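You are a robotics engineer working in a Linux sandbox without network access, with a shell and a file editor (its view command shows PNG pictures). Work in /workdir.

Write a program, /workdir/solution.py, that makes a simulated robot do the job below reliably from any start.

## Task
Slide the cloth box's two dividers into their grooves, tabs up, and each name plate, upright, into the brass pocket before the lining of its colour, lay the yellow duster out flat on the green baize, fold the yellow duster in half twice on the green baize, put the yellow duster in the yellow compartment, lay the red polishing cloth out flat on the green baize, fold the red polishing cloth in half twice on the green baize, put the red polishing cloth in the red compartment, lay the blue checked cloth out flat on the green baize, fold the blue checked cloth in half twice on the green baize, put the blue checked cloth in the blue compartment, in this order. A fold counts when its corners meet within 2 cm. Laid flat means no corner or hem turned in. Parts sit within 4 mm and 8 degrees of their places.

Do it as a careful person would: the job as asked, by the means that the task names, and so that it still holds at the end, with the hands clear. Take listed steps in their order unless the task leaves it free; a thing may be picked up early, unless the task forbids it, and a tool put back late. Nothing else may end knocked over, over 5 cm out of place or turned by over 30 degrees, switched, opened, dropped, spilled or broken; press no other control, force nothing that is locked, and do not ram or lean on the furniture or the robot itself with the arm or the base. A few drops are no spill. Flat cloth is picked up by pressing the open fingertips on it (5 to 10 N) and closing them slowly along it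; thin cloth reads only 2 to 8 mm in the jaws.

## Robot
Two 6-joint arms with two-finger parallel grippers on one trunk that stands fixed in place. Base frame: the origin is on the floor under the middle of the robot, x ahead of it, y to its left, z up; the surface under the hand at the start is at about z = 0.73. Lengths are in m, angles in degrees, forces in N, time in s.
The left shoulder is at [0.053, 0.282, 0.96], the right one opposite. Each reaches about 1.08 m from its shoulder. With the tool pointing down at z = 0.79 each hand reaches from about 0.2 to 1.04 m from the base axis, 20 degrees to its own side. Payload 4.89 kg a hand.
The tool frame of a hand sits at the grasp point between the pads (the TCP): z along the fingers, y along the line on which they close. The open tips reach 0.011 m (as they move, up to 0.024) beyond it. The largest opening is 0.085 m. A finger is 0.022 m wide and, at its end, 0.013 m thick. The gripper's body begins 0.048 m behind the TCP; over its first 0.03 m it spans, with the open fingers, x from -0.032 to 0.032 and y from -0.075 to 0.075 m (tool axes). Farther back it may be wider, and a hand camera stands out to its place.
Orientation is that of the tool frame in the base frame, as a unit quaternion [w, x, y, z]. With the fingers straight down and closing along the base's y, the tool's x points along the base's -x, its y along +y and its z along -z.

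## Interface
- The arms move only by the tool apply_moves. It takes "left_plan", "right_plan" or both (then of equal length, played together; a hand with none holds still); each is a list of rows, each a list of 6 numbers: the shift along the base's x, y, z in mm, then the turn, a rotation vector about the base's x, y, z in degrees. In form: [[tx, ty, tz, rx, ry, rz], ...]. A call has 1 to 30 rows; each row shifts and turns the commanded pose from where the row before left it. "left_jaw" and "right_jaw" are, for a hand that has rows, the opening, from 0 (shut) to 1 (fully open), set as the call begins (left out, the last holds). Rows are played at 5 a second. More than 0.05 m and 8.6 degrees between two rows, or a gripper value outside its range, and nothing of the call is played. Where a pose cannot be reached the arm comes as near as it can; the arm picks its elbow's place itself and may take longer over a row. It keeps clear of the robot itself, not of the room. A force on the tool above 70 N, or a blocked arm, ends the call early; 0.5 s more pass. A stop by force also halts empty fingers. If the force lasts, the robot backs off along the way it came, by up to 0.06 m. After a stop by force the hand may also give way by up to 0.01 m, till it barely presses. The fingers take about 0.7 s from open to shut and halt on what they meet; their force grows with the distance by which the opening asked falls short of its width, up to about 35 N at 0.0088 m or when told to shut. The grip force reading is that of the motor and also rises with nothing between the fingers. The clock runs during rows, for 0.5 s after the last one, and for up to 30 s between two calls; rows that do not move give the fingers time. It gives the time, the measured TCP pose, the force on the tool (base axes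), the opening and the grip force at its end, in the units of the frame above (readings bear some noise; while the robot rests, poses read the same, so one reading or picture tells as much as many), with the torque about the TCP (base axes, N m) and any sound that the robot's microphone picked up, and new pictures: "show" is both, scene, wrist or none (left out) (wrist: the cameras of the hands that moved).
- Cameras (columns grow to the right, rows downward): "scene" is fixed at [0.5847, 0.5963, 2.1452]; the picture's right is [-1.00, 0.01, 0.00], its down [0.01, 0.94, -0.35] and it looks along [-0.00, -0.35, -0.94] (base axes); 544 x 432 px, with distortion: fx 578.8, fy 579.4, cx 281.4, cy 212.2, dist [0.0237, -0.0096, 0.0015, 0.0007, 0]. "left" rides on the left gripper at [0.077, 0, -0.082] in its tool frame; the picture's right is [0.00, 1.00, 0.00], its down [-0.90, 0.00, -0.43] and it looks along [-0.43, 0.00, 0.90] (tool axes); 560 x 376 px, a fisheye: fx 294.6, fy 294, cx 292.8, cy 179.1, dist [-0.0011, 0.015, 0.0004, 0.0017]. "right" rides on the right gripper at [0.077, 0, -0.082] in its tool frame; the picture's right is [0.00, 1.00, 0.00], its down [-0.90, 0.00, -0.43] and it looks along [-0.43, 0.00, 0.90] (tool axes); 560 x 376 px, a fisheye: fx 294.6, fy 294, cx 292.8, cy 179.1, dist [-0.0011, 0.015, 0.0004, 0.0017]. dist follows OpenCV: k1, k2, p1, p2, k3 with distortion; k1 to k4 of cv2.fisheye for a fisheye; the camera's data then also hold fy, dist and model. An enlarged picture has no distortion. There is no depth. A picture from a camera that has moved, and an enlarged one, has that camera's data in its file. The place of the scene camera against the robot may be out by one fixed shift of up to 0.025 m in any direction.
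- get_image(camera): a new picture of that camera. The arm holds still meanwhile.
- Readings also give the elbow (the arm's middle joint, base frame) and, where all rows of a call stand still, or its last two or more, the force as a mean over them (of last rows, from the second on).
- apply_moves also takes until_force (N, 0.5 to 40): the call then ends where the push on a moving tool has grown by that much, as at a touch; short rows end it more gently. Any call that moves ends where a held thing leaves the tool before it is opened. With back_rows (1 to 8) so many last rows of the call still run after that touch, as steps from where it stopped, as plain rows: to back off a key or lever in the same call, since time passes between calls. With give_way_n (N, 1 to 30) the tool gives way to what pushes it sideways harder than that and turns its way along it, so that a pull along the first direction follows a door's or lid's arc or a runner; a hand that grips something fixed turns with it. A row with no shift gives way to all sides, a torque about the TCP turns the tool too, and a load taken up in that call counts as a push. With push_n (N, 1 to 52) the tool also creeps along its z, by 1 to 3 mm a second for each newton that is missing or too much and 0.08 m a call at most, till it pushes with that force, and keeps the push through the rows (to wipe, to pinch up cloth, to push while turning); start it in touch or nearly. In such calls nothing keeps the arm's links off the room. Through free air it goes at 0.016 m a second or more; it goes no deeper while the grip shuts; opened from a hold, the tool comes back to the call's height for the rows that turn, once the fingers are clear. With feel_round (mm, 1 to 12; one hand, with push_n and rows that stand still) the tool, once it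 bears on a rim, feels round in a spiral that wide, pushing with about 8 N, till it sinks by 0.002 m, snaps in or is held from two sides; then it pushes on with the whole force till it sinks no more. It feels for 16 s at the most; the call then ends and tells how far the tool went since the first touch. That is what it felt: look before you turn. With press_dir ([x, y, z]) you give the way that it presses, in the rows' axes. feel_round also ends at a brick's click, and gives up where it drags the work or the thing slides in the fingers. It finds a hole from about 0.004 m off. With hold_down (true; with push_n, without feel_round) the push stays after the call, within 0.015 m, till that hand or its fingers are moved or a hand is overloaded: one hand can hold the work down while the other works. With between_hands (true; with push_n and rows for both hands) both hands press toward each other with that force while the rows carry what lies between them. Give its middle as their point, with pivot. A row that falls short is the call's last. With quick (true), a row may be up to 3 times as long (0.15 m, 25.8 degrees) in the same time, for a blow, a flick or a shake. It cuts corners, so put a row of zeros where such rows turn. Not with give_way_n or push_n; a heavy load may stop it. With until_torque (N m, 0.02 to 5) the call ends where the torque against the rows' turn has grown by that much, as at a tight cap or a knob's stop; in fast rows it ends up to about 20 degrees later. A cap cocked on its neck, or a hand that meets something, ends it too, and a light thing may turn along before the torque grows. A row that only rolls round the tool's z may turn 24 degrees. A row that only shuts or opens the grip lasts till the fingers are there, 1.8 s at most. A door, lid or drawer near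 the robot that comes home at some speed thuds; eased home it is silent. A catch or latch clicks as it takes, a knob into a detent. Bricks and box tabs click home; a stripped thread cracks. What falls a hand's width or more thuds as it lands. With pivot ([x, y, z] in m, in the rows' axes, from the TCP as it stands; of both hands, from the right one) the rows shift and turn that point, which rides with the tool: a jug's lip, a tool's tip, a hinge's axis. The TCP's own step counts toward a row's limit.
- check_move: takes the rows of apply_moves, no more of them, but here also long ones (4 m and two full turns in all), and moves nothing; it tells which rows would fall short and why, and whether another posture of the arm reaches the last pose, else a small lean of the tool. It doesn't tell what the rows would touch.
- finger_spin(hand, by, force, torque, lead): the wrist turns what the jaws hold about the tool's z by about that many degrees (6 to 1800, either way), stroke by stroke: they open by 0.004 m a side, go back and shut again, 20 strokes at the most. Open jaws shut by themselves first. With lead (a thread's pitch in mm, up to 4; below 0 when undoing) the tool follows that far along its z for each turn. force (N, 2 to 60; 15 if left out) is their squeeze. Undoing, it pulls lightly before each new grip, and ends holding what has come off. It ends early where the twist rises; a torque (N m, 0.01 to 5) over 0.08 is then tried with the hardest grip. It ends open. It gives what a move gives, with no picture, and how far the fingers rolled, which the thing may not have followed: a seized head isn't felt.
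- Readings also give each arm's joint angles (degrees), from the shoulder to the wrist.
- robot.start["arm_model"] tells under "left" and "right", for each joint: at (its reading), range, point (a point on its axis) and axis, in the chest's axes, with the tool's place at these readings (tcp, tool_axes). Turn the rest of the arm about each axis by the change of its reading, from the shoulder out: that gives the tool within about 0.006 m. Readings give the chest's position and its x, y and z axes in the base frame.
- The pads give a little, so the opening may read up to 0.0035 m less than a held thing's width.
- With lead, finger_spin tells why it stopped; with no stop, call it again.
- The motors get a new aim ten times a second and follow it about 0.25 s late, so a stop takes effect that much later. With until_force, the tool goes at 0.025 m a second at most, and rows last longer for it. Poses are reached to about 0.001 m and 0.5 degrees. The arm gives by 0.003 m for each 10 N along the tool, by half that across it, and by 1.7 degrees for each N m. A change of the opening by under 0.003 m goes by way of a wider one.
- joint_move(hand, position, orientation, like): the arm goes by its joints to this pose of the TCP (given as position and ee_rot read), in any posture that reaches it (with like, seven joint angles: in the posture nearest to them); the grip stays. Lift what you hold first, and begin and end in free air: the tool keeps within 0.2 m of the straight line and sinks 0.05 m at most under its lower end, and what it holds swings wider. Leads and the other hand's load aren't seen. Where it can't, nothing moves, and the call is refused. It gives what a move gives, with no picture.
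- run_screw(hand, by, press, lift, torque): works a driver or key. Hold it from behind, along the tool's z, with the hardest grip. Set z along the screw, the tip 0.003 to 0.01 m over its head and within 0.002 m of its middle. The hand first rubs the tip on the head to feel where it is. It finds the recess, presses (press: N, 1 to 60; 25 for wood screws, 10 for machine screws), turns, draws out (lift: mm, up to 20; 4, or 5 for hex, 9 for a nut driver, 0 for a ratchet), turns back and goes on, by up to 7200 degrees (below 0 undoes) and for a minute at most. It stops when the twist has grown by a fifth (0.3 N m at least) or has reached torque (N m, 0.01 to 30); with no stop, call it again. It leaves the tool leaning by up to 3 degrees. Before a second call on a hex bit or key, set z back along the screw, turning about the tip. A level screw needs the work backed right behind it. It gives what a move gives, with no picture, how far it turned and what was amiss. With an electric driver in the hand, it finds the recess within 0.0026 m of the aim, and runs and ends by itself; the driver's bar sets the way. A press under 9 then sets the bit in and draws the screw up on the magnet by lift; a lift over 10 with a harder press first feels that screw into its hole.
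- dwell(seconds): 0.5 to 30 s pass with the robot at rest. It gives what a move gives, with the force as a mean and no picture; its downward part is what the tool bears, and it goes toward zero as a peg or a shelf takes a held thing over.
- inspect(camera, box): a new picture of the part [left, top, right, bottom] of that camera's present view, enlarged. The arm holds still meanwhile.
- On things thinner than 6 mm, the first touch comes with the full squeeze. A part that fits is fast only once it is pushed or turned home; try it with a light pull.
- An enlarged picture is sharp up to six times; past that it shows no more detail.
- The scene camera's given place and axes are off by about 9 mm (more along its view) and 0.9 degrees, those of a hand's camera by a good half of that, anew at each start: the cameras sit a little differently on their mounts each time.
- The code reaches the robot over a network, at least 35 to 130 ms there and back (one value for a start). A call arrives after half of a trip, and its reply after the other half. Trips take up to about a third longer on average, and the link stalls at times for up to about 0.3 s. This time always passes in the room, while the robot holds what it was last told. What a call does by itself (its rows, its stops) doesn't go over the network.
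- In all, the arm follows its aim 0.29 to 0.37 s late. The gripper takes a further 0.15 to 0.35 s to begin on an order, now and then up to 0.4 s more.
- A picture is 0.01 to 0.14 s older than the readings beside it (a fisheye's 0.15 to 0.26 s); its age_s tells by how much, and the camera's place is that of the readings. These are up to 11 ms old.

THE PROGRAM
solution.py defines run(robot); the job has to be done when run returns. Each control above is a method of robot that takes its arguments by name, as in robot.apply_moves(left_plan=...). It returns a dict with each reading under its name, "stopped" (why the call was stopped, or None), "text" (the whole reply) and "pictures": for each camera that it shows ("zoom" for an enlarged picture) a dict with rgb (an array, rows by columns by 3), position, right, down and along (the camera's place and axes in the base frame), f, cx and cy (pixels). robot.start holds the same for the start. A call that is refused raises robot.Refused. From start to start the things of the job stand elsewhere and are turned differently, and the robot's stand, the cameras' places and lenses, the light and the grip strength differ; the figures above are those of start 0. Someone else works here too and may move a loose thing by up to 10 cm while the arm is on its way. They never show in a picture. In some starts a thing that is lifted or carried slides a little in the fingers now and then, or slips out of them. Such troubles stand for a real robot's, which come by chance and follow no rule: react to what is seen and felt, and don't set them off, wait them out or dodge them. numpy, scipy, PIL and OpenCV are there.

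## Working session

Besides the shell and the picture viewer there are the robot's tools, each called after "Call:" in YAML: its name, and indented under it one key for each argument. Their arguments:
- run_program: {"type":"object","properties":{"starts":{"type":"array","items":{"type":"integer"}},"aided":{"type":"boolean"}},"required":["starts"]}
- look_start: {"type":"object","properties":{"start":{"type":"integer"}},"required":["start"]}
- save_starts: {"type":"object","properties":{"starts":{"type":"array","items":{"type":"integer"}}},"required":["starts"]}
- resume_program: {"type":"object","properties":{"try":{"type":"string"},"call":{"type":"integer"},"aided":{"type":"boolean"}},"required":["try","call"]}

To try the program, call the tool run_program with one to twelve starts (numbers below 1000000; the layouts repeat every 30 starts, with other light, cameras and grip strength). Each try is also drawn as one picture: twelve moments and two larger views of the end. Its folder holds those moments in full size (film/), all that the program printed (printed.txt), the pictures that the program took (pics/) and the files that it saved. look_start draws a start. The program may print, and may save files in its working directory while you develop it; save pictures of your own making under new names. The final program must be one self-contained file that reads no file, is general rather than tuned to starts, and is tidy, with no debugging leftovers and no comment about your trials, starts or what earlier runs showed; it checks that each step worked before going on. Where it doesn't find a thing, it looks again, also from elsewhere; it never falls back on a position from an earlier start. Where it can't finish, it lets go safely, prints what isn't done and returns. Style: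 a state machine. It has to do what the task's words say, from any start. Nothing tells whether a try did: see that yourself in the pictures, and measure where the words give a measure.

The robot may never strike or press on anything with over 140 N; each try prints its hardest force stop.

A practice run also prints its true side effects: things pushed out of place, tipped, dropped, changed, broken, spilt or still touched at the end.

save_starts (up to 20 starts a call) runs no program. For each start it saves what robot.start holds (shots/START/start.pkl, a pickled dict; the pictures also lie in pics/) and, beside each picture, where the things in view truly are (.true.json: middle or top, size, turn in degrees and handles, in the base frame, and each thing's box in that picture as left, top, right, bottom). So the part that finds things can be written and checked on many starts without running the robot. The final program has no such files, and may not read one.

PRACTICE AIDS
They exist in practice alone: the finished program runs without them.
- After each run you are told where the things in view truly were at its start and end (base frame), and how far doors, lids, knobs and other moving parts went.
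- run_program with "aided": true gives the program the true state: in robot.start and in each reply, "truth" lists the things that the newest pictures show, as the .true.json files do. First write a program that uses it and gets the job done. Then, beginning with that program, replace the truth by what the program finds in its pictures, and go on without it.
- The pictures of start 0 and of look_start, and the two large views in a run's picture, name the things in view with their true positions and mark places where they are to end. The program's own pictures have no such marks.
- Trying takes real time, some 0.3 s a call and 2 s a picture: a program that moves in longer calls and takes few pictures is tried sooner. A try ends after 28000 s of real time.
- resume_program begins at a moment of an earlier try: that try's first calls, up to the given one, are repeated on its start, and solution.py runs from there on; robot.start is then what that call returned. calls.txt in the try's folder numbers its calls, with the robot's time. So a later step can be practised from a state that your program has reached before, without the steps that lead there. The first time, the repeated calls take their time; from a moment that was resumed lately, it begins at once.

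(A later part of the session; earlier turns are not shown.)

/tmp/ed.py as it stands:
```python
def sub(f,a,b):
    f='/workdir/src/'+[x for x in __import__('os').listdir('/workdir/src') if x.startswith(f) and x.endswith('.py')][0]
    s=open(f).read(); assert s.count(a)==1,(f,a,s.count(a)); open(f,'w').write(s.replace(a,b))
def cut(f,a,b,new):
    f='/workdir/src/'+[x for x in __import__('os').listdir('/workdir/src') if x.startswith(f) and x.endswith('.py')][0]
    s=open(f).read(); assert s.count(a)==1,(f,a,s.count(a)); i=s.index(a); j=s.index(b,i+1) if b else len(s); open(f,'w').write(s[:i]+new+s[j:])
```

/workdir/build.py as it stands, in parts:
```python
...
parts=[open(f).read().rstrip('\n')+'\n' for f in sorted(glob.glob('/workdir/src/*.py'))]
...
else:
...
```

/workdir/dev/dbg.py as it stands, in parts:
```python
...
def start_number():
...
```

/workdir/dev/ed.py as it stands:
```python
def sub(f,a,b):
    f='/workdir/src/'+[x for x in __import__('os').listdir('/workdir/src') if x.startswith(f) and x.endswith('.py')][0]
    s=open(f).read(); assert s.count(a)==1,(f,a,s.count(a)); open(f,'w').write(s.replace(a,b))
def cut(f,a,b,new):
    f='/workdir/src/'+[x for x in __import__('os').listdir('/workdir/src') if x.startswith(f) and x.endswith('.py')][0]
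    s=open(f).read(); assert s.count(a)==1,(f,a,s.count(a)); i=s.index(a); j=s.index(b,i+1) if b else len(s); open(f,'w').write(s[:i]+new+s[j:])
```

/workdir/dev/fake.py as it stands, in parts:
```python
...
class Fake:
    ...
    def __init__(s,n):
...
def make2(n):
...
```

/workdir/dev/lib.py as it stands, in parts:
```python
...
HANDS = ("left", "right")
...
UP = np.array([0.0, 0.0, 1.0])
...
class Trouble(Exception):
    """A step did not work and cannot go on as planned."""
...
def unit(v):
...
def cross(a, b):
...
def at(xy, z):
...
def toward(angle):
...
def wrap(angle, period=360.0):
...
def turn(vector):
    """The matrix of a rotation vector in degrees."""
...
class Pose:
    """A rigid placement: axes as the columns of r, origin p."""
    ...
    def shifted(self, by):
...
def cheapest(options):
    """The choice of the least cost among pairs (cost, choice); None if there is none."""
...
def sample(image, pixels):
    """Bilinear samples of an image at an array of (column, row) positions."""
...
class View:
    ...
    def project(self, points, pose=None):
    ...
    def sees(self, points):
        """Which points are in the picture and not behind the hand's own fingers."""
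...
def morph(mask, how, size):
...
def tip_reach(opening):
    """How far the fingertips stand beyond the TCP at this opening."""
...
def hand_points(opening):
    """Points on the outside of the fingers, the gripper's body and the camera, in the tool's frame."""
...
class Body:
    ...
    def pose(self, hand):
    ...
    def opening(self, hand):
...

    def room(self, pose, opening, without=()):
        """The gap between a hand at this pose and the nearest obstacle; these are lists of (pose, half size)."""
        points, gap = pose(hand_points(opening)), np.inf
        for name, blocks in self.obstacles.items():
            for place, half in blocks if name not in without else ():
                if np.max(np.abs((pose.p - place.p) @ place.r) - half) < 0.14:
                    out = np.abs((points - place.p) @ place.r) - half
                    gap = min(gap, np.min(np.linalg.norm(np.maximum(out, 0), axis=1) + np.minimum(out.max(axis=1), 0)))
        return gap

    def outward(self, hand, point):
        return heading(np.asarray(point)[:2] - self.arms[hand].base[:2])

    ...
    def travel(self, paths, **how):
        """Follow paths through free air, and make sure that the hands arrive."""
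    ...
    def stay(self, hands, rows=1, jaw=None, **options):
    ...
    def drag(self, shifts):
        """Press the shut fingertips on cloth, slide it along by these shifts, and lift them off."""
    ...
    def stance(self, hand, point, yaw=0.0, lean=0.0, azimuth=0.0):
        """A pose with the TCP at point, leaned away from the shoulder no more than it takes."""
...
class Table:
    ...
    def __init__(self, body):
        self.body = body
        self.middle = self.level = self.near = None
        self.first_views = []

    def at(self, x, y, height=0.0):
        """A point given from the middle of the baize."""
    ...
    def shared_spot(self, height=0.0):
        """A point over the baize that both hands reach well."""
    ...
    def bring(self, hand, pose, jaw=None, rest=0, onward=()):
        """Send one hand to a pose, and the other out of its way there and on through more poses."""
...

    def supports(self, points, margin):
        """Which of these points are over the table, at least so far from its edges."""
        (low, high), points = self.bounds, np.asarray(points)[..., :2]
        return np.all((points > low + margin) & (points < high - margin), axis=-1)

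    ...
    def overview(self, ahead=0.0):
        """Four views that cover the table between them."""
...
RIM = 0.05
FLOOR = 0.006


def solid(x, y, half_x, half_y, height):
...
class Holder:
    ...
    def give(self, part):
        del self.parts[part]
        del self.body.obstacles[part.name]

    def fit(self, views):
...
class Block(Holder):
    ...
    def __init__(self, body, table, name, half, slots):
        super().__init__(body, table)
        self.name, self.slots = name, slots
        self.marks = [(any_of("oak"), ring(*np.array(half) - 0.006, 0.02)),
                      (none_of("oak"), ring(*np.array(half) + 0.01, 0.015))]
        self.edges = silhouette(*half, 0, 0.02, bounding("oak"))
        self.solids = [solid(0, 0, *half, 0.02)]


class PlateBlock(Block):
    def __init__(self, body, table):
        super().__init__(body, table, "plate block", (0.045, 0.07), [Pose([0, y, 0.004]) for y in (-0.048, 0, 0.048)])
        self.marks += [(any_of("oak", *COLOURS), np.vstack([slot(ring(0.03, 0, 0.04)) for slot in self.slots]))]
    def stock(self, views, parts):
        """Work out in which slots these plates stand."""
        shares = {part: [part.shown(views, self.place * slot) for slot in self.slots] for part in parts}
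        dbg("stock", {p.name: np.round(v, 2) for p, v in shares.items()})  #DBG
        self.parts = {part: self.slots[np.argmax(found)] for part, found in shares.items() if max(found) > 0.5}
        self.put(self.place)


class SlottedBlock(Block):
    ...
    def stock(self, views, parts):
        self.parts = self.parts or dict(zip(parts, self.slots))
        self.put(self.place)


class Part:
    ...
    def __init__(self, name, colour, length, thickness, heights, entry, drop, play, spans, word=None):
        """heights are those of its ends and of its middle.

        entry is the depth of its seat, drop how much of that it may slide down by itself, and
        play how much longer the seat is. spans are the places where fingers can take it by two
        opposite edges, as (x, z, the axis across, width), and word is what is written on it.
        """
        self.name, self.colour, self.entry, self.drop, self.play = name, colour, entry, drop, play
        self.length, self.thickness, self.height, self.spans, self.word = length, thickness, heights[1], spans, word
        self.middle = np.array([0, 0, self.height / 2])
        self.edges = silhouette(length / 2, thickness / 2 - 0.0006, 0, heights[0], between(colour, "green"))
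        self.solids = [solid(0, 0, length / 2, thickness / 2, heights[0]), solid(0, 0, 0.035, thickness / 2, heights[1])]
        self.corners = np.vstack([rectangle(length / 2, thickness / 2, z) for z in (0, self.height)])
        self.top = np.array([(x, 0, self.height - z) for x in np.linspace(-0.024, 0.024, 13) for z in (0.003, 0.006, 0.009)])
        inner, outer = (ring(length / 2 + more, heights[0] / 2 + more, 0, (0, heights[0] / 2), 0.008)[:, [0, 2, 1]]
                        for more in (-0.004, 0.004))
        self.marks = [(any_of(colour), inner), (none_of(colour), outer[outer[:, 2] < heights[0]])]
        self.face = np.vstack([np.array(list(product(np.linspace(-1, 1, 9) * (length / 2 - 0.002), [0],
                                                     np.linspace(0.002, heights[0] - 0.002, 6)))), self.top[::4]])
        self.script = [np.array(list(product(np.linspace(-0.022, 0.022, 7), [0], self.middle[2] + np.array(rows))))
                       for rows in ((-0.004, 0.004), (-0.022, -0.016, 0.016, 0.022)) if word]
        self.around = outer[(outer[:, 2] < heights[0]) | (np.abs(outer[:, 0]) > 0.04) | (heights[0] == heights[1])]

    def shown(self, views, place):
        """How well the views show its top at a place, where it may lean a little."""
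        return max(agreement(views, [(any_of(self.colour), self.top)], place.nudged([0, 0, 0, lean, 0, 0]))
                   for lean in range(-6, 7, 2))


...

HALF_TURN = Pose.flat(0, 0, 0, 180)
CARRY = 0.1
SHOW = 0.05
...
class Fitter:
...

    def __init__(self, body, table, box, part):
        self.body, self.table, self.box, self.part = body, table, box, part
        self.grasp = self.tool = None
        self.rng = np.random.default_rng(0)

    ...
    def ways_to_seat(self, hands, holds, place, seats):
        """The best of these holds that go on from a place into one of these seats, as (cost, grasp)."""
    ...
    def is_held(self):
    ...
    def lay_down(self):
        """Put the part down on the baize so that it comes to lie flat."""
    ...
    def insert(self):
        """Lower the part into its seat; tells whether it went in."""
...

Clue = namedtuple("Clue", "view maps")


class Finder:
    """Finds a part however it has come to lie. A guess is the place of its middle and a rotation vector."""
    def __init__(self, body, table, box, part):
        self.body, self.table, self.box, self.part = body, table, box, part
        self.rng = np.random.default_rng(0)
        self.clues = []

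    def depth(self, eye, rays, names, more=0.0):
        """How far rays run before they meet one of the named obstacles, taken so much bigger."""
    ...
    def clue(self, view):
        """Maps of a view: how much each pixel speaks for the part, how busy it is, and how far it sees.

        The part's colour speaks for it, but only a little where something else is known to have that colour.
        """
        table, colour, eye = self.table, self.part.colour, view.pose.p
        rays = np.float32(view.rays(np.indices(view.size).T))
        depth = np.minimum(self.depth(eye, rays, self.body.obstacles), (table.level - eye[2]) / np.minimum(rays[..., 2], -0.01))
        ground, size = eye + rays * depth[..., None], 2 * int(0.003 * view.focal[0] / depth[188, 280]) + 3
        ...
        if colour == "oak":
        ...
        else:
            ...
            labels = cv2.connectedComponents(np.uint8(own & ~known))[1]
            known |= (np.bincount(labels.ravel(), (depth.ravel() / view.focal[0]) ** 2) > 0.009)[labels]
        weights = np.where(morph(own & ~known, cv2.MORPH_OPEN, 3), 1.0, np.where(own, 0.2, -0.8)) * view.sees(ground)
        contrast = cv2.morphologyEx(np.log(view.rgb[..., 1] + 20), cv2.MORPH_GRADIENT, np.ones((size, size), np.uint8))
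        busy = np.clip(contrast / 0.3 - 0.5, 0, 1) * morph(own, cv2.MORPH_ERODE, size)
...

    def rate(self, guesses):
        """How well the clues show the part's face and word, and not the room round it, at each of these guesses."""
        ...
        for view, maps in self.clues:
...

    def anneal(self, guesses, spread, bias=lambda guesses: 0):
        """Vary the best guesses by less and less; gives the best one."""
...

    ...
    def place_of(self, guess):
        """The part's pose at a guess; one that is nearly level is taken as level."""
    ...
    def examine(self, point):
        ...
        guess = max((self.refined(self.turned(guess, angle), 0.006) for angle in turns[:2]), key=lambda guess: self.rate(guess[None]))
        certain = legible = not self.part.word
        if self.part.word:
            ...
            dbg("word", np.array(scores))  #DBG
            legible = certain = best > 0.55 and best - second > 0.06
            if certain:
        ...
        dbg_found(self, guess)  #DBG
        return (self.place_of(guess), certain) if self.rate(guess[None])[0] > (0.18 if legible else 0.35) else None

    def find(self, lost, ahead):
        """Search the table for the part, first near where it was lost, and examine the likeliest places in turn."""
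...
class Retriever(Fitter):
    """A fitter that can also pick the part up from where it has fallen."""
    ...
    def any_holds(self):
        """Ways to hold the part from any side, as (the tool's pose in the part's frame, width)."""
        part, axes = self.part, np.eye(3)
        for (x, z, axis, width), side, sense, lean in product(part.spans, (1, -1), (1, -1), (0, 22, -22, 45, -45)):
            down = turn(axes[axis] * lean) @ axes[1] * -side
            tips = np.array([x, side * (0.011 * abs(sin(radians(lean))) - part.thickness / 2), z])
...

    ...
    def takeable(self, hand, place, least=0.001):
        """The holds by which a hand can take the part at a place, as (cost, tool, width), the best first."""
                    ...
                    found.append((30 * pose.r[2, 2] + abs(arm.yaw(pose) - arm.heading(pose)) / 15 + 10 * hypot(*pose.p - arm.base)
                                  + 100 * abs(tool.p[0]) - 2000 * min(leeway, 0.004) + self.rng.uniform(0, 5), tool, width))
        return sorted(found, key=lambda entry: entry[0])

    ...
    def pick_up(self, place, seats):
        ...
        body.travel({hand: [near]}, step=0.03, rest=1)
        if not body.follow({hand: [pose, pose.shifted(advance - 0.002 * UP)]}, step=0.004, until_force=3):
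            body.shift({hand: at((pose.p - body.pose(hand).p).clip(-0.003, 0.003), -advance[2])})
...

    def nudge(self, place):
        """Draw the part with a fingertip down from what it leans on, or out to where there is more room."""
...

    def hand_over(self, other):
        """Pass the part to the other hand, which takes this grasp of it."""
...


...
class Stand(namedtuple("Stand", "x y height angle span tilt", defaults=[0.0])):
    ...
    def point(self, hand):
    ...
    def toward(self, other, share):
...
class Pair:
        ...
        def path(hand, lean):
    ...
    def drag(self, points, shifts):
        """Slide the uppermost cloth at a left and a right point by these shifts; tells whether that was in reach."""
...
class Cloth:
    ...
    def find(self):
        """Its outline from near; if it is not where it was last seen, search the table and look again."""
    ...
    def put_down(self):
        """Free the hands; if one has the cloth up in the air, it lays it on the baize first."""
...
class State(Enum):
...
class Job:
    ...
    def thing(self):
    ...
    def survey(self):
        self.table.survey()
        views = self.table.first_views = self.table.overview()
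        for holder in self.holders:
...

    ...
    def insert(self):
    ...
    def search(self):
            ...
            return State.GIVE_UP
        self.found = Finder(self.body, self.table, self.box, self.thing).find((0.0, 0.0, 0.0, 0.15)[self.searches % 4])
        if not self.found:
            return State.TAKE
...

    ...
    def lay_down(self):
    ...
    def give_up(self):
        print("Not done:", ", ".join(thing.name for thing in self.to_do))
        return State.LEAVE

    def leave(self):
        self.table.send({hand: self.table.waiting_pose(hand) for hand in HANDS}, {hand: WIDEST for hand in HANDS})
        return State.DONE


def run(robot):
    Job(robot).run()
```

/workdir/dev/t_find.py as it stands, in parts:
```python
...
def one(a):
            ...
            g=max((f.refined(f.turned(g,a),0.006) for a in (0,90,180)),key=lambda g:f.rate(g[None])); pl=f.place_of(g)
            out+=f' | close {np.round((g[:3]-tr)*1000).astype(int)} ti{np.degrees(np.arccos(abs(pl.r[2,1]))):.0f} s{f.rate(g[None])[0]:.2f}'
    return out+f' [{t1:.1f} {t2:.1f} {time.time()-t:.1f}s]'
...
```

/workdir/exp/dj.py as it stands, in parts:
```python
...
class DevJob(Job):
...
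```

```bash
cd /workdir && python3 - <<'E'
import sys; sys.path.insert(0,'dev')
from ed import *
cut('dd','    def rate(self, guesses):','    def anneal(','''    def tally(self, guesses):
        """For each guess, the evidence on the part's surface as the clues show it, and the size of that surface.

        Both are counted in faces of the part seen squarely. A hidden piece of the surface counts a little against a guess.
        """
        spots, normals, script = self.surface
        axes = Rotation.from_rotvec(guesses[:, 3:]).as_matrix().transpose(0, 2, 1)
        points, normals, total, size = guesses[:, None, :3] + spots @ axes, normals @ axes, 0, 0
        for view, maps in self.clues:
            sight = view.pose.p - points
            far = np.linalg.norm(sight, axis=-1)
            areas = np.maximum(np.sum(sight * normals, axis=-1), 0) * maps[188, 280, 2] ** 2 / far ** 3 / len(self.clues)
            weights, busy, depth = np.moveaxis(sample(maps, view.project(points)), -1, 0)
            total += np.sum(areas * np.where(far < depth + 0.003, weights + script * busy, -0.15 * (depth > 0)), axis=1)
            size += np.sum(areas * (far < depth + 0.003), axis=1)
        return total + 50 * np.minimum(points[..., 2].min(axis=1) - self.table.level, 0), size

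    def rate(self, guesses):
        return self.tally(guesses)[0]

''')
sub('dd','''        self.clues = []

    def depth''','''        self.surface = surface(part)
        self.clues = []

    def depth''')
sub('dd','''Clue = namedtuple("Clue", "view maps")
''','''def surface(part):
    """Points on a part, from its middle; their normals, as long as their shares of a face; and how they take to writing."""
    across_it, up = (np.linspace(-0.5, 0.5, 2 * count + 1)[1::2] for count in (10, 9))
    cells = np.array([(x * part.length, 0, z * part.height) for x, z in product(across_it, up)])
    cells = cells[(cells[:, 2] < part.shoulder - part.height / 2) | (np.abs(cells[:, 0]) < 0.035)]
    step, spots, normals = np.array([part.length / 10, part.thickness, part.height / 9]), [], []
    for cell, axis, side in product(cells, range(3), (1, -1)):
        way = side * np.eye(3)[axis]
        if np.linalg.norm(cells - cell - way * step, axis=1).min() > 1e-6:
            spots.append(cell + way * step / 2)
            normals.append(way * step[1] / step[axis] / len(cells))
    x, _, z = np.abs(spots).T
    script = np.select([(x > 0.026) | (part.word is None), z < 0.008, (z > 0.018) & (z < 0.025)], [0, 1.0, -2.0])
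    return np.array(spots), np.array(normals), script


Clue = namedtuple("Clue", "view maps")
''')
sub('dd','''            known |= (np.bincount(labels.ravel(), (depth.ravel() / view.focal[0]) ** 2) > 0.009)[labels]
        weights = np.where(morph(own & ~known, cv2.MORPH_OPEN, 3), 1.0, np.where(own, 0.2, -0.8)) * view.sees(ground)''',
'''            known |= (np.bincount(labels.ravel(), (depth.ravel() / view.focal[0]) ** 2) > 0.009)[labels]
            known |= np.isin(labels, np.r_[labels[0], labels[-1], labels[:, 0], labels[:, -1]])
        weights = np.where(morph(own & ~known, cv2.MORPH_OPEN, 3), 1.0, np.where(own, 0.1, -1.0)) * view.sees(ground)''')
cut('d_','        self.face = np.vstack','    def shown(','''        self.face = np.vstack([np.array(list(product(np.linspace(-1, 1, 9) * (length / 2 - 0.002), [0],
                                                     np.linspace(0.002, heights[0] - 0.002, 6)))), self.top[::4]])

''')
sub('d_','''        self.length, self.thickness, self.height, self.spans, self.word = length, thickness, heights[1], spans, word
''','''        self.length, self.thickness, self.spans, self.word = length, thickness, spans, word
        self.shoulder, self.height = heights
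''')
sub('dd','''return (self.place_of(guess), certain) if self.rate(guess[None])[0] > (0.18 if legible else 0.35) else None''','''(total,), (size,) = self.tally(guess[None])
        return (self.place_of(guess), certain) if size > 0.08 and (total > 0.5 * size or certain and self.part.word) else None''')
sub('dd','certain = legible = not self.part.word','certain = not self.part.word')
sub('dd','legible = certain = best','certain = best')
E
sed -i 's/ s{f.rate(g\[None\])\[0\]:.2f}/ s{f.rate(g[None])[0]:.2f}\/{f.tally(g[None])[1][0]:.2f}/' dev/t_find.py
python3 build.py && cd dev && time python3 t_find.py 028 2>&1 | tail -50
```

```text
11:81 red old ti79 [4 1 9] (tilt 16) | rough [-1  1  1] s0.28 | close [0 0 4] ti87 s0.58/0.57 [3.3 14.9 27.2s]
11:168 blu old ti86 [ 1  0 -2] (tilt 24) | rough [0 0 1] s0.27 | close [0 0 0] ti87 s0.55/0.54 [3.7 15.7 28.0s]
11:247 fir old ti84 [ 2 -1 -4] (tilt 16) | rough [-1  4 -2] s0.10 | close [-1  1 -1] ti90 s0.54/0.58 [5.0 15.0 25.9s]
17:39 yel old ti84 [-1 -1 -3] (tilt 17) | rough [-1 -3 -3] s0.26 | close [ 0  0 -3] ti81 s0.66/0.61 [3.0 15.0 26.7s]
17:217 fir old ti81 [ 1 -2  0] (tilt 10) | rough [-4  3 -3] s0.08 | close [-5 -1  2] ti89 s0.61/0.67 [4.3 13.3 25.3s]
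17:277 sec old ti83 [ 0  2 -4] (tilt 0) | rough [28  2  2] s0.07 | close [-5  0  1] ti89 s0.51/0.53 [4.0 14.0 23.9s]
19:63 red old ti10 [152 513 -20] (tilt 0) | rough [1 2 0] s0.16 [3.0 12.8 12.8s]
19:250 fir old ti87 [ 5 -1 -7] (tilt 16) | rough [17  5 -6] s0.08 | close [-2  0  1] ti89 s0.57/0.62 [4.1 12.6 23.6s]
2:182 blu old ti36 [ 19  -3 -18] (tilt 0) | rough [ 1  1 -1] s0.26 | close [-1  1  3] ti88 s0.42/0.41 [3.1 13.2 24.9s]
2:199 blu old ti76 [ 5  2 17] (tilt 0) | rough [ 1  2 -1] s0.24 | close [-1  1  9] ti88 s0.48/0.48 [3.7 14.9 27.0s]
21:58 fir old ti0 [ 1  0 -1] (tilt 90) | rough [0 0 1] s0.73 | close [-2  2  2] ti0 s0.98/1.04 [3.8 13.4 23.0s]
21:126 sec old ti84 [ 2  1 -4] (tilt 0) | rough [14  1 10] s0.09 | close [-2  0  0] ti89 s0.53/0.55 [2.9 11.2 21.4s]
21:157 yel old ti73 [ 7 -4 -2] (tilt 17) | rough [-2  1 -1] s0.27 | close [ 0  2 -2] ti82 s0.67/0.60 [3.5 14.4 25.5s]
21:193 yel old ti72 [ 8  4 -9] (tilt 15) | rough [ 0  0 -3] s0.41 | close [0 0 0] ti79 s0.73/0.71 [3.3 13.8 24.5s]
21:298 red old ti85 [1 0 2] (tilt 5) | rough [0 0 1] s0.06 | close [ 1  0 -3] ti83 s0.47/0.46 [3.2 13.3 25.3s]
26:43 yel old ti90 [ 3 -4 -6] (tilt 0) | rough [-2  2  1] s0.29 | close [-1 -1  3] ti82 s0.65/0.56 [2.5 13.1 24.2s]
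26:85 red old ti88 [0 0 3] (tilt 0) | rough [0 1 4] s0.17 | close [0 0 6] ti89 s0.50/0.49 [3.3 13.3 24.9s]
26:146 fir old ti81 [-2 -1  2] (tilt 15) | rough [29 -3  9] s0.04 | close [-2 -1  1] ti89 s0.58/0.62 [4.9 14.0 25.4s]
26:169 fir old ti14 [ 1 -1 -1] (tilt 94) | rough [ 6  6 18] s0.09 | close [-6  0  4] ti13 s1.16/1.22 [4.7 13.7 25.5s]
26:188 fir old ti0 [-1 -1  0] (tilt 90) | rough [ 4 -1  1] s0.51 | close [-2 -1  3] ti0 s0.99/1.03 [4.7 14.8 25.4s]
27:38 fir old ti31 [  45 -138  -22] (tilt 5) | rough [-32 -12  28] s0.03 [3.6 13.2 13.2s]
27:73 fir old ti84 [ 2  1 -1] (tilt 9) | rough [0 2 0] s0.26 | close [-2  0 -1] ti89 s0.56/0.59 [3.6 12.8 23.1s]
27:97 fir old ti0 [ 2  0 -1] (tilt 90) | rough [0 0 1] s0.73 | close [-5  1  4] ti0 s0.99/1.03 [3.5 12.1 22.3s]
27:265 red old ti7 [ 20  34 -28] (tilt 178) | rough [ 10  21 -27] s0.11 | close [-5 93 10] ti8 s0.30/1.22 [3.3 14.4 25.3s]
28:146 fir old ti81 [ 3  1 -4] (tilt 0) | rough [17  9  6] s0.11 | close [-1  1  0] ti89 s0.51/0.53 [4.7 13.2 23.5s]
28:176 sec old ti86 [ 1 -1  1] (tilt 9) | rough [-5  4  5] s0.05 | close [-1  0  0] ti90 s0.55/0.58 [3.9 12.9 23.2s]
3:36 fir old ti86 [ 0 -1  2] (tilt 8) | rough [ 5  0 -3] s0.10 | close [-1  1  0] ti89 s0.62/0.65 [3.5 13.0 23.7s]
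3:87 sec old ti22 [ 2  0 -2] (tilt 63) | rough [ 2 -3 -3] s0.19 | close [-5 -2  1] ti19 s0.60/0.89 [3.1 13.3 23.7s]
3:229 red old ti20 [ 2  1 -2] (tilt 66) | rough [2 1 0] s0.46 | close [2 0 2] ti17 s0.96/0.81 [3.3 14.6 25.9s]
4:126 blu old ti77 [ 5 -1  7] (tilt 26) | rough [ 1  0 -1] s0.27 | close [ 0 -1  2] ti86 s0.61/0.60 [3.3 14.6 25.6s]
4:179 blu old ti76 [5 0 8] (tilt 25) | rough [1 0 1] s0.27 | close [ 0 -1  3] ti85 s0.62/0.61 [3.7 15.0 27.1s]
4:281 fir old ti28 [-117 -119  -23] (tilt 0) | rough [-13  31   1] s0.05 [4.2 13.3 13.3s]
7:218 red old ti85 [ 3  1 -3] (tilt 24) | rough [6 1 9] s0.11 | close [0 1 3] ti86 s0.79/0.77 [2.7 12.9 23.2s]
real	7m33.166s
user	13m56.822s
sys	0m22.976s
```

```bash
cd /workdir && python3 - <<'E'
import sys; sys.path.insert(0,'dev')
from ed import *
cut('b_','    def room(self','    def outward','''    def gap(self, points, without=()):
        """The gap between these points and the nearest obstacle; obstacles are lists of (pose, half size)."""
        middle, gap = points.mean(axis=0), np.inf
        for name, blocks in self.obstacles.items():
            for place, half in blocks if name not in without else ():
                if np.max(np.abs((middle - place.p) @ place.r) - half) < 0.13:
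                    out = np.abs((points - place.p) @ place.r) - half
                    gap = min(gap, np.min(np.linalg.norm(np.maximum(out, 0), axis=1) + np.minimum(out.max(axis=1), 0)))
        return gap

    def room(self, pose, opening, without=()):
        """The gap round a hand at this pose."""
        return self.gap(pose(hand_points(opening)), without)

''')
sub('d_','''        del self.parts[part]
        del self.body.obstacles[part.name]
''','''        self.parts.pop(part, None)
        self.body.obstacles.pop(part.name, None)
''')
sub('d_','''        self.solids = [solid(0, 0, *half, 0.02)]
''','''        self.solids = [solid(0, 0, *half, 0.02)]

    def put(self, place):
        """It looks the same from both sides, and is taken to have turned by as little as may be."""
        super().put(place * HALF_TURN if self.place and abs(wrap(place.yaw - self.place.yaw)) > 90 else place)
''')
sub('d_','HALF_TURN = Pose.flat(0, 0, 0, 180)\n','')
sub('d_','FLOOR = 0.006\n','FLOOR = 0.006\nHALF_TURN = Pose.flat(0, 0, 0, 180)\n')
sub('d_','self.parts = self.parts or dict(zip(parts, self.slots))','self.parts = dict(zip(parts, self.slots[-len(parts):]))')
sub('d_','''        self.parts = {part: self.slots[np.argmax(found)] for part, found''','''        for part in parts:
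            self.give(part)
        self.parts = {part: self.slots[np.argmax(found)] for part, found''')
sub('dd','''        part, axes = self.part, np.eye(3)
''','''        part, axes = self.part, np.eye(3)
        yield from ((tool, width) for _, tool, width in self.holds() if width > part.thickness)
''')
sub('dd','pose.shifted(advance - 0.002 * UP)','pose.shifted(advance - 0.006 * UP)')
cut('dd','    def nudge(self','    def hand_over','''    def outlets(self, place):
        """Shifts along the table that nothing blocks, those first that leave most room to take the part once it lies flat."""
        body, part, middle = self.body, self.part, place(self.part.middle)
        normal = place.r[:, 1] * np.sign(place.r[2, 1])
        flat = turn(unit(cross(normal, UP)) * degrees(np.arccos(min(normal[2], 1)))) @ place.r
        flat = Pose(at(middle, self.table.level + 0.03), flat) * Pose(-part.middle)
        holds = [(flat * tool, width) for tool, width in self.any_holds() if (flat * tool).r[2, 2] < -0.99]
        face, options = place(part.face), []
        for angle, far in product(range(0, 360, 20), (0.02, 0.04, 0.06)):
            shift = at(toward(angle) * far, 0)
            if self.table.supports(middle + shift, 0.05) and all(
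                    body.gap(face + shift * share) > min(body.gap(face), 0) - 0.003 for share in (0.2, 0.4, 0.6, 0.8, 1)):
                room = sum(np.clip(body.room(pose.shifted(shift), width + 0.012), -0.01, 0.012) for pose, width in holds)
                options.append((room / len(holds) + 0.1 * shift @ normal + self.rng.uniform(0, 0.002), shift))
        return [shift for _, shift in sorted(options, key=lambda option: -option[0])]

    def nudge(self, place):
        """Draw the part with a fingertip down from what it leans on, or out to where there is more room."""
        body, part = self.body, self.part
        spots = [part.middle + (x * part.length, 0, z * part.height) for x, z in product((0, 0.3, -0.3), (-0.05, 0.15, -0.3))]
        for shift in self.outlets(place)[:12]:
            options = []
            for hand, yaw, spot in product(HANDS, (0, 45, -45, 90, -90), spots):
                with suppress(Trouble):
                    pose = body.stance(hand, place(spot) + (tip_reach(0) + 0.003) * UP, yaw)
                    if min(body.room(pose.shifted(by), 0) for by in (0.003 * UP, shift + 0.003 * UP, 0.03 * UP)) > 0.002:
                        cost = abs(yaw) / 90 + 20 * pose.r[2, 2] + 30 * hypot(*spot - part.middle) + hypot(*pose.p - body.arms[hand].base)
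                        options.append((cost, (hand, pose)))
            if options:
                hand, pose = cheapest(options)
                dbg("nudge", hand, shift)  #DBG
                self.table.bring(hand, pose.shifted(CARRY * UP), 0.0, rest=1)
                body.travel({hand: [pose.shifted(0.04 * UP)]}, step=0.03)
                body.shift({hand: -0.05 * UP}, step=0.005, until_force=3)
                return body.drag({hand: shift})
        raise Trouble(f"there is no room to get at the {part.name}")

''')
sub('z_','''        self.found = Finder(self.body, self.table, self.box, self.thing).find((0.0, 0.0, 0.0, 0.15)[self.searches % 4])
''','''        self.blocks[self.thing].give(self.thing)
        lower_hand = min((self.body.pose(hand).p for hand in HANDS), key=lambda point: point[2])
        finder = Finder(self.body, self.table, self.box, self.thing, self.searches)
        self.found = finder.find(at(lower_hand, self.table.level + 0.02), (0.0, 0.0, 0.0, 0.15)[self.searches % 4])
''')
sub('dd','''    def __init__(self, body, table, box, part):
        self.body, self.table, self.box, self.part = body, table, box, part
        self.rng = np.random.default_rng(0)
        self.surface''','''    def __init__(self, body, table, box, part, attempt=0):
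        self.body, self.table, self.box, self.part = body, table, box, part
        self.rng = np.random.default_rng(attempt)
        self.surface''')
sub('z_','views = self.table.first_views = self.table.overview()','views = self.table.overview()')
sub('c_','        self.first_views = []\n','')
sub('z_','''        print("Not done:", ", ".join(thing.name for thing in self.to_do))
        return State.LEAVE

    def leave(self):
''','''        print("Not done:", ", ".join(thing.name for thing in self.to_do))
        if isinstance(self.thing, Cloth):
            self.thing.put_down()
        elif self.fitter and self.fitter.is_held():
            self.fitter.lay_down()
        return State.LEAVE

    def leave(self):
        for hand in filter(self.body.loaded, HANDS):
            self.table.set_down(hand)
''')
sub('c_','''    def supports(self''','''    def set_down(self, hand):
        """Lower what a hand holds until it touches, let go of it, and rise."""
        body = self.body
        body.shift({hand: (self.level + 0.03 - body.pose(hand).p[2]) * UP}, step=0.005, until_force=3)
        body.stay([hand], 1, jaw=body.opening(hand) + 0.015)
        body.shift({hand: 0.08 * UP})

    def supports(self''')
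E
cat > dev/t_pick.py <<'E'
from fake import *
from multiprocessing import Pool
def one(n):
    job,T=make2(n); box=job.box; body=job.body; table=job.table; parts=job.to_do[:5]
    box.parts=dict(zip(parts[:2],box.grooves)); box.put(box.place); out=''
    for part in parts[2:]:
        f=Retriever(body,table,box,part); out+=' '
        for yaw in (0,90,180,270):
            place=Pose(table.shared_spot(0.002),turn(UP*yaw)@turn([90,0,0]))*Pose(-part.middle)
            holds={h:f.takeable(h,place) for h in HANDS}; g=cheapest(f.ways_to_seat(HANDS,holds.get,place,[box.pockets[part.colour]]))
            out+=(g.hand[0] if g.tool.p[2]<0.05 else g.hand[0].upper()) if g else '-'
        place=box.place*box.pockets[part.colour].shifted([0.01,0,0.019]); holds={h:f.takeable(h,place) for h in HANDS}; g=cheapest(f.ways_to_seat(HANDS,holds.get,place,[box.pockets[part.colour]]))
        out+='/'+(g.hand[0]+str(round(g.width*1000)) if g else '-')
    return f'{n}{out}'
with Pool(2) as p: print(' | '.join(p.map(one,[int(a) for a in sys.argv[1:]] or range(30))))
E
python3 build.py && cd dev && time python3 t_pick.py
```

```text
0 LLRR/r70 LLRL/l70 LrRR/r70 | 1 LrRr/r70 LrRl/r70 RrRr/r70 | 2 LrRR/r70 LLRL/l70 LrRR/r70 | 3 LLlr/l70 LLl-/l70 LLlr/l70 | 4 LLRL/l70 LLRL/l70 LLRR/r70 | 5 LLRL/l70 LLRL/l70 LLRR/r70 | 6 LrRR/r70 LLRL/l70 LrRR/r70 | 7 R-RR/r70 R-RR/r70 L-LL/l70 | 8 LLRL/l70 LLRL/l70 LLRR/r70 | 9 LLRR/r70 LLRL/l70 LrRR/r70 | 10 LLRL/l70 LLRL/l70 LLRR/r70 | 11 LrRR/r70 LLRL/l70 LrRR/r70 | 12 LLRR/r70 LLRL/l70 LrRR/r70 | 13 LLRR/r70 LLRL/l70 LrRR/r70 | 14 LrRR/r70 LrRL/r70 RrRR/r70 | 15 LLRR/r70 LLRL/l70 LrRR/r70 | 16 LLRR/r70 RRRR/r70 LLLL/l70 | 17 LrRr/r70 LrRl/r70 RrRr/r70 | 18 LLRR/r70 LLRL/l70 LrRR/r70 | 19 L-RL/r70 L-RL/l70 R-RR/r70 | 20 LLRR/r70 LLRL/l70 LrRR/r70 | 21 LLRL/l70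 LLRL/l70 LrRR/r70 | 22 LLRR/r70 LLRL/l70 LrRR/r70 | 23 LLRR/r70 LLRL/l70 LrRR/r70 | 24 LLRR/r70 LLRL/l70 LrRR/r70 | 25 LLRL/l70 LLRL/l70 LLRR/r70 | 26 RrRR/r70 RrRl/r70 RrRR/r70 | 27 LLRR/r70 LLRL/l70 LrRR/r70 | 28 LrRR/r70 LLRR/l70 LrRR/r70 | 29 LLRR/r70 LLRL/l70 LrRR/r70
real	1m9.579s
user	2m12.702s
sys	0m0.584s
```

```bash
cd /workdir && python3 - <<'E'
import sys; sys.path.insert(0,'dev')
from ed import *
sub('dd','''+ 100 * abs(tool.p[0]) - 2000 * min(leeway, 0.004) + self.rng.uniform(0, 5), tool, width))''','''+ 400 * hypot(*tool([0, 0, tip_reach(width)]) - self.part.middle)
                                  - 2000 * min(leeway, 0.004) + self.rng.uniform(0, 5), tool, width))''')
E
cat > exp/e22.py <<'E'
SEED=100
def run(robot):
    S=start_number(); j=DevJob(robot); _S['lenient']=True
    if S in (7,21,19,3):
        j.cloth=False; j.drops=1.0; j.cap=950; j.skip=7; j.order=[2,3,4,0,1] if S in (7,19) else None
    else:
        j.rigid=False; j.cap=650
    j.run()
E
python3 build.py exp/dj.py exp/e22.py
```

```text
(no output)
```

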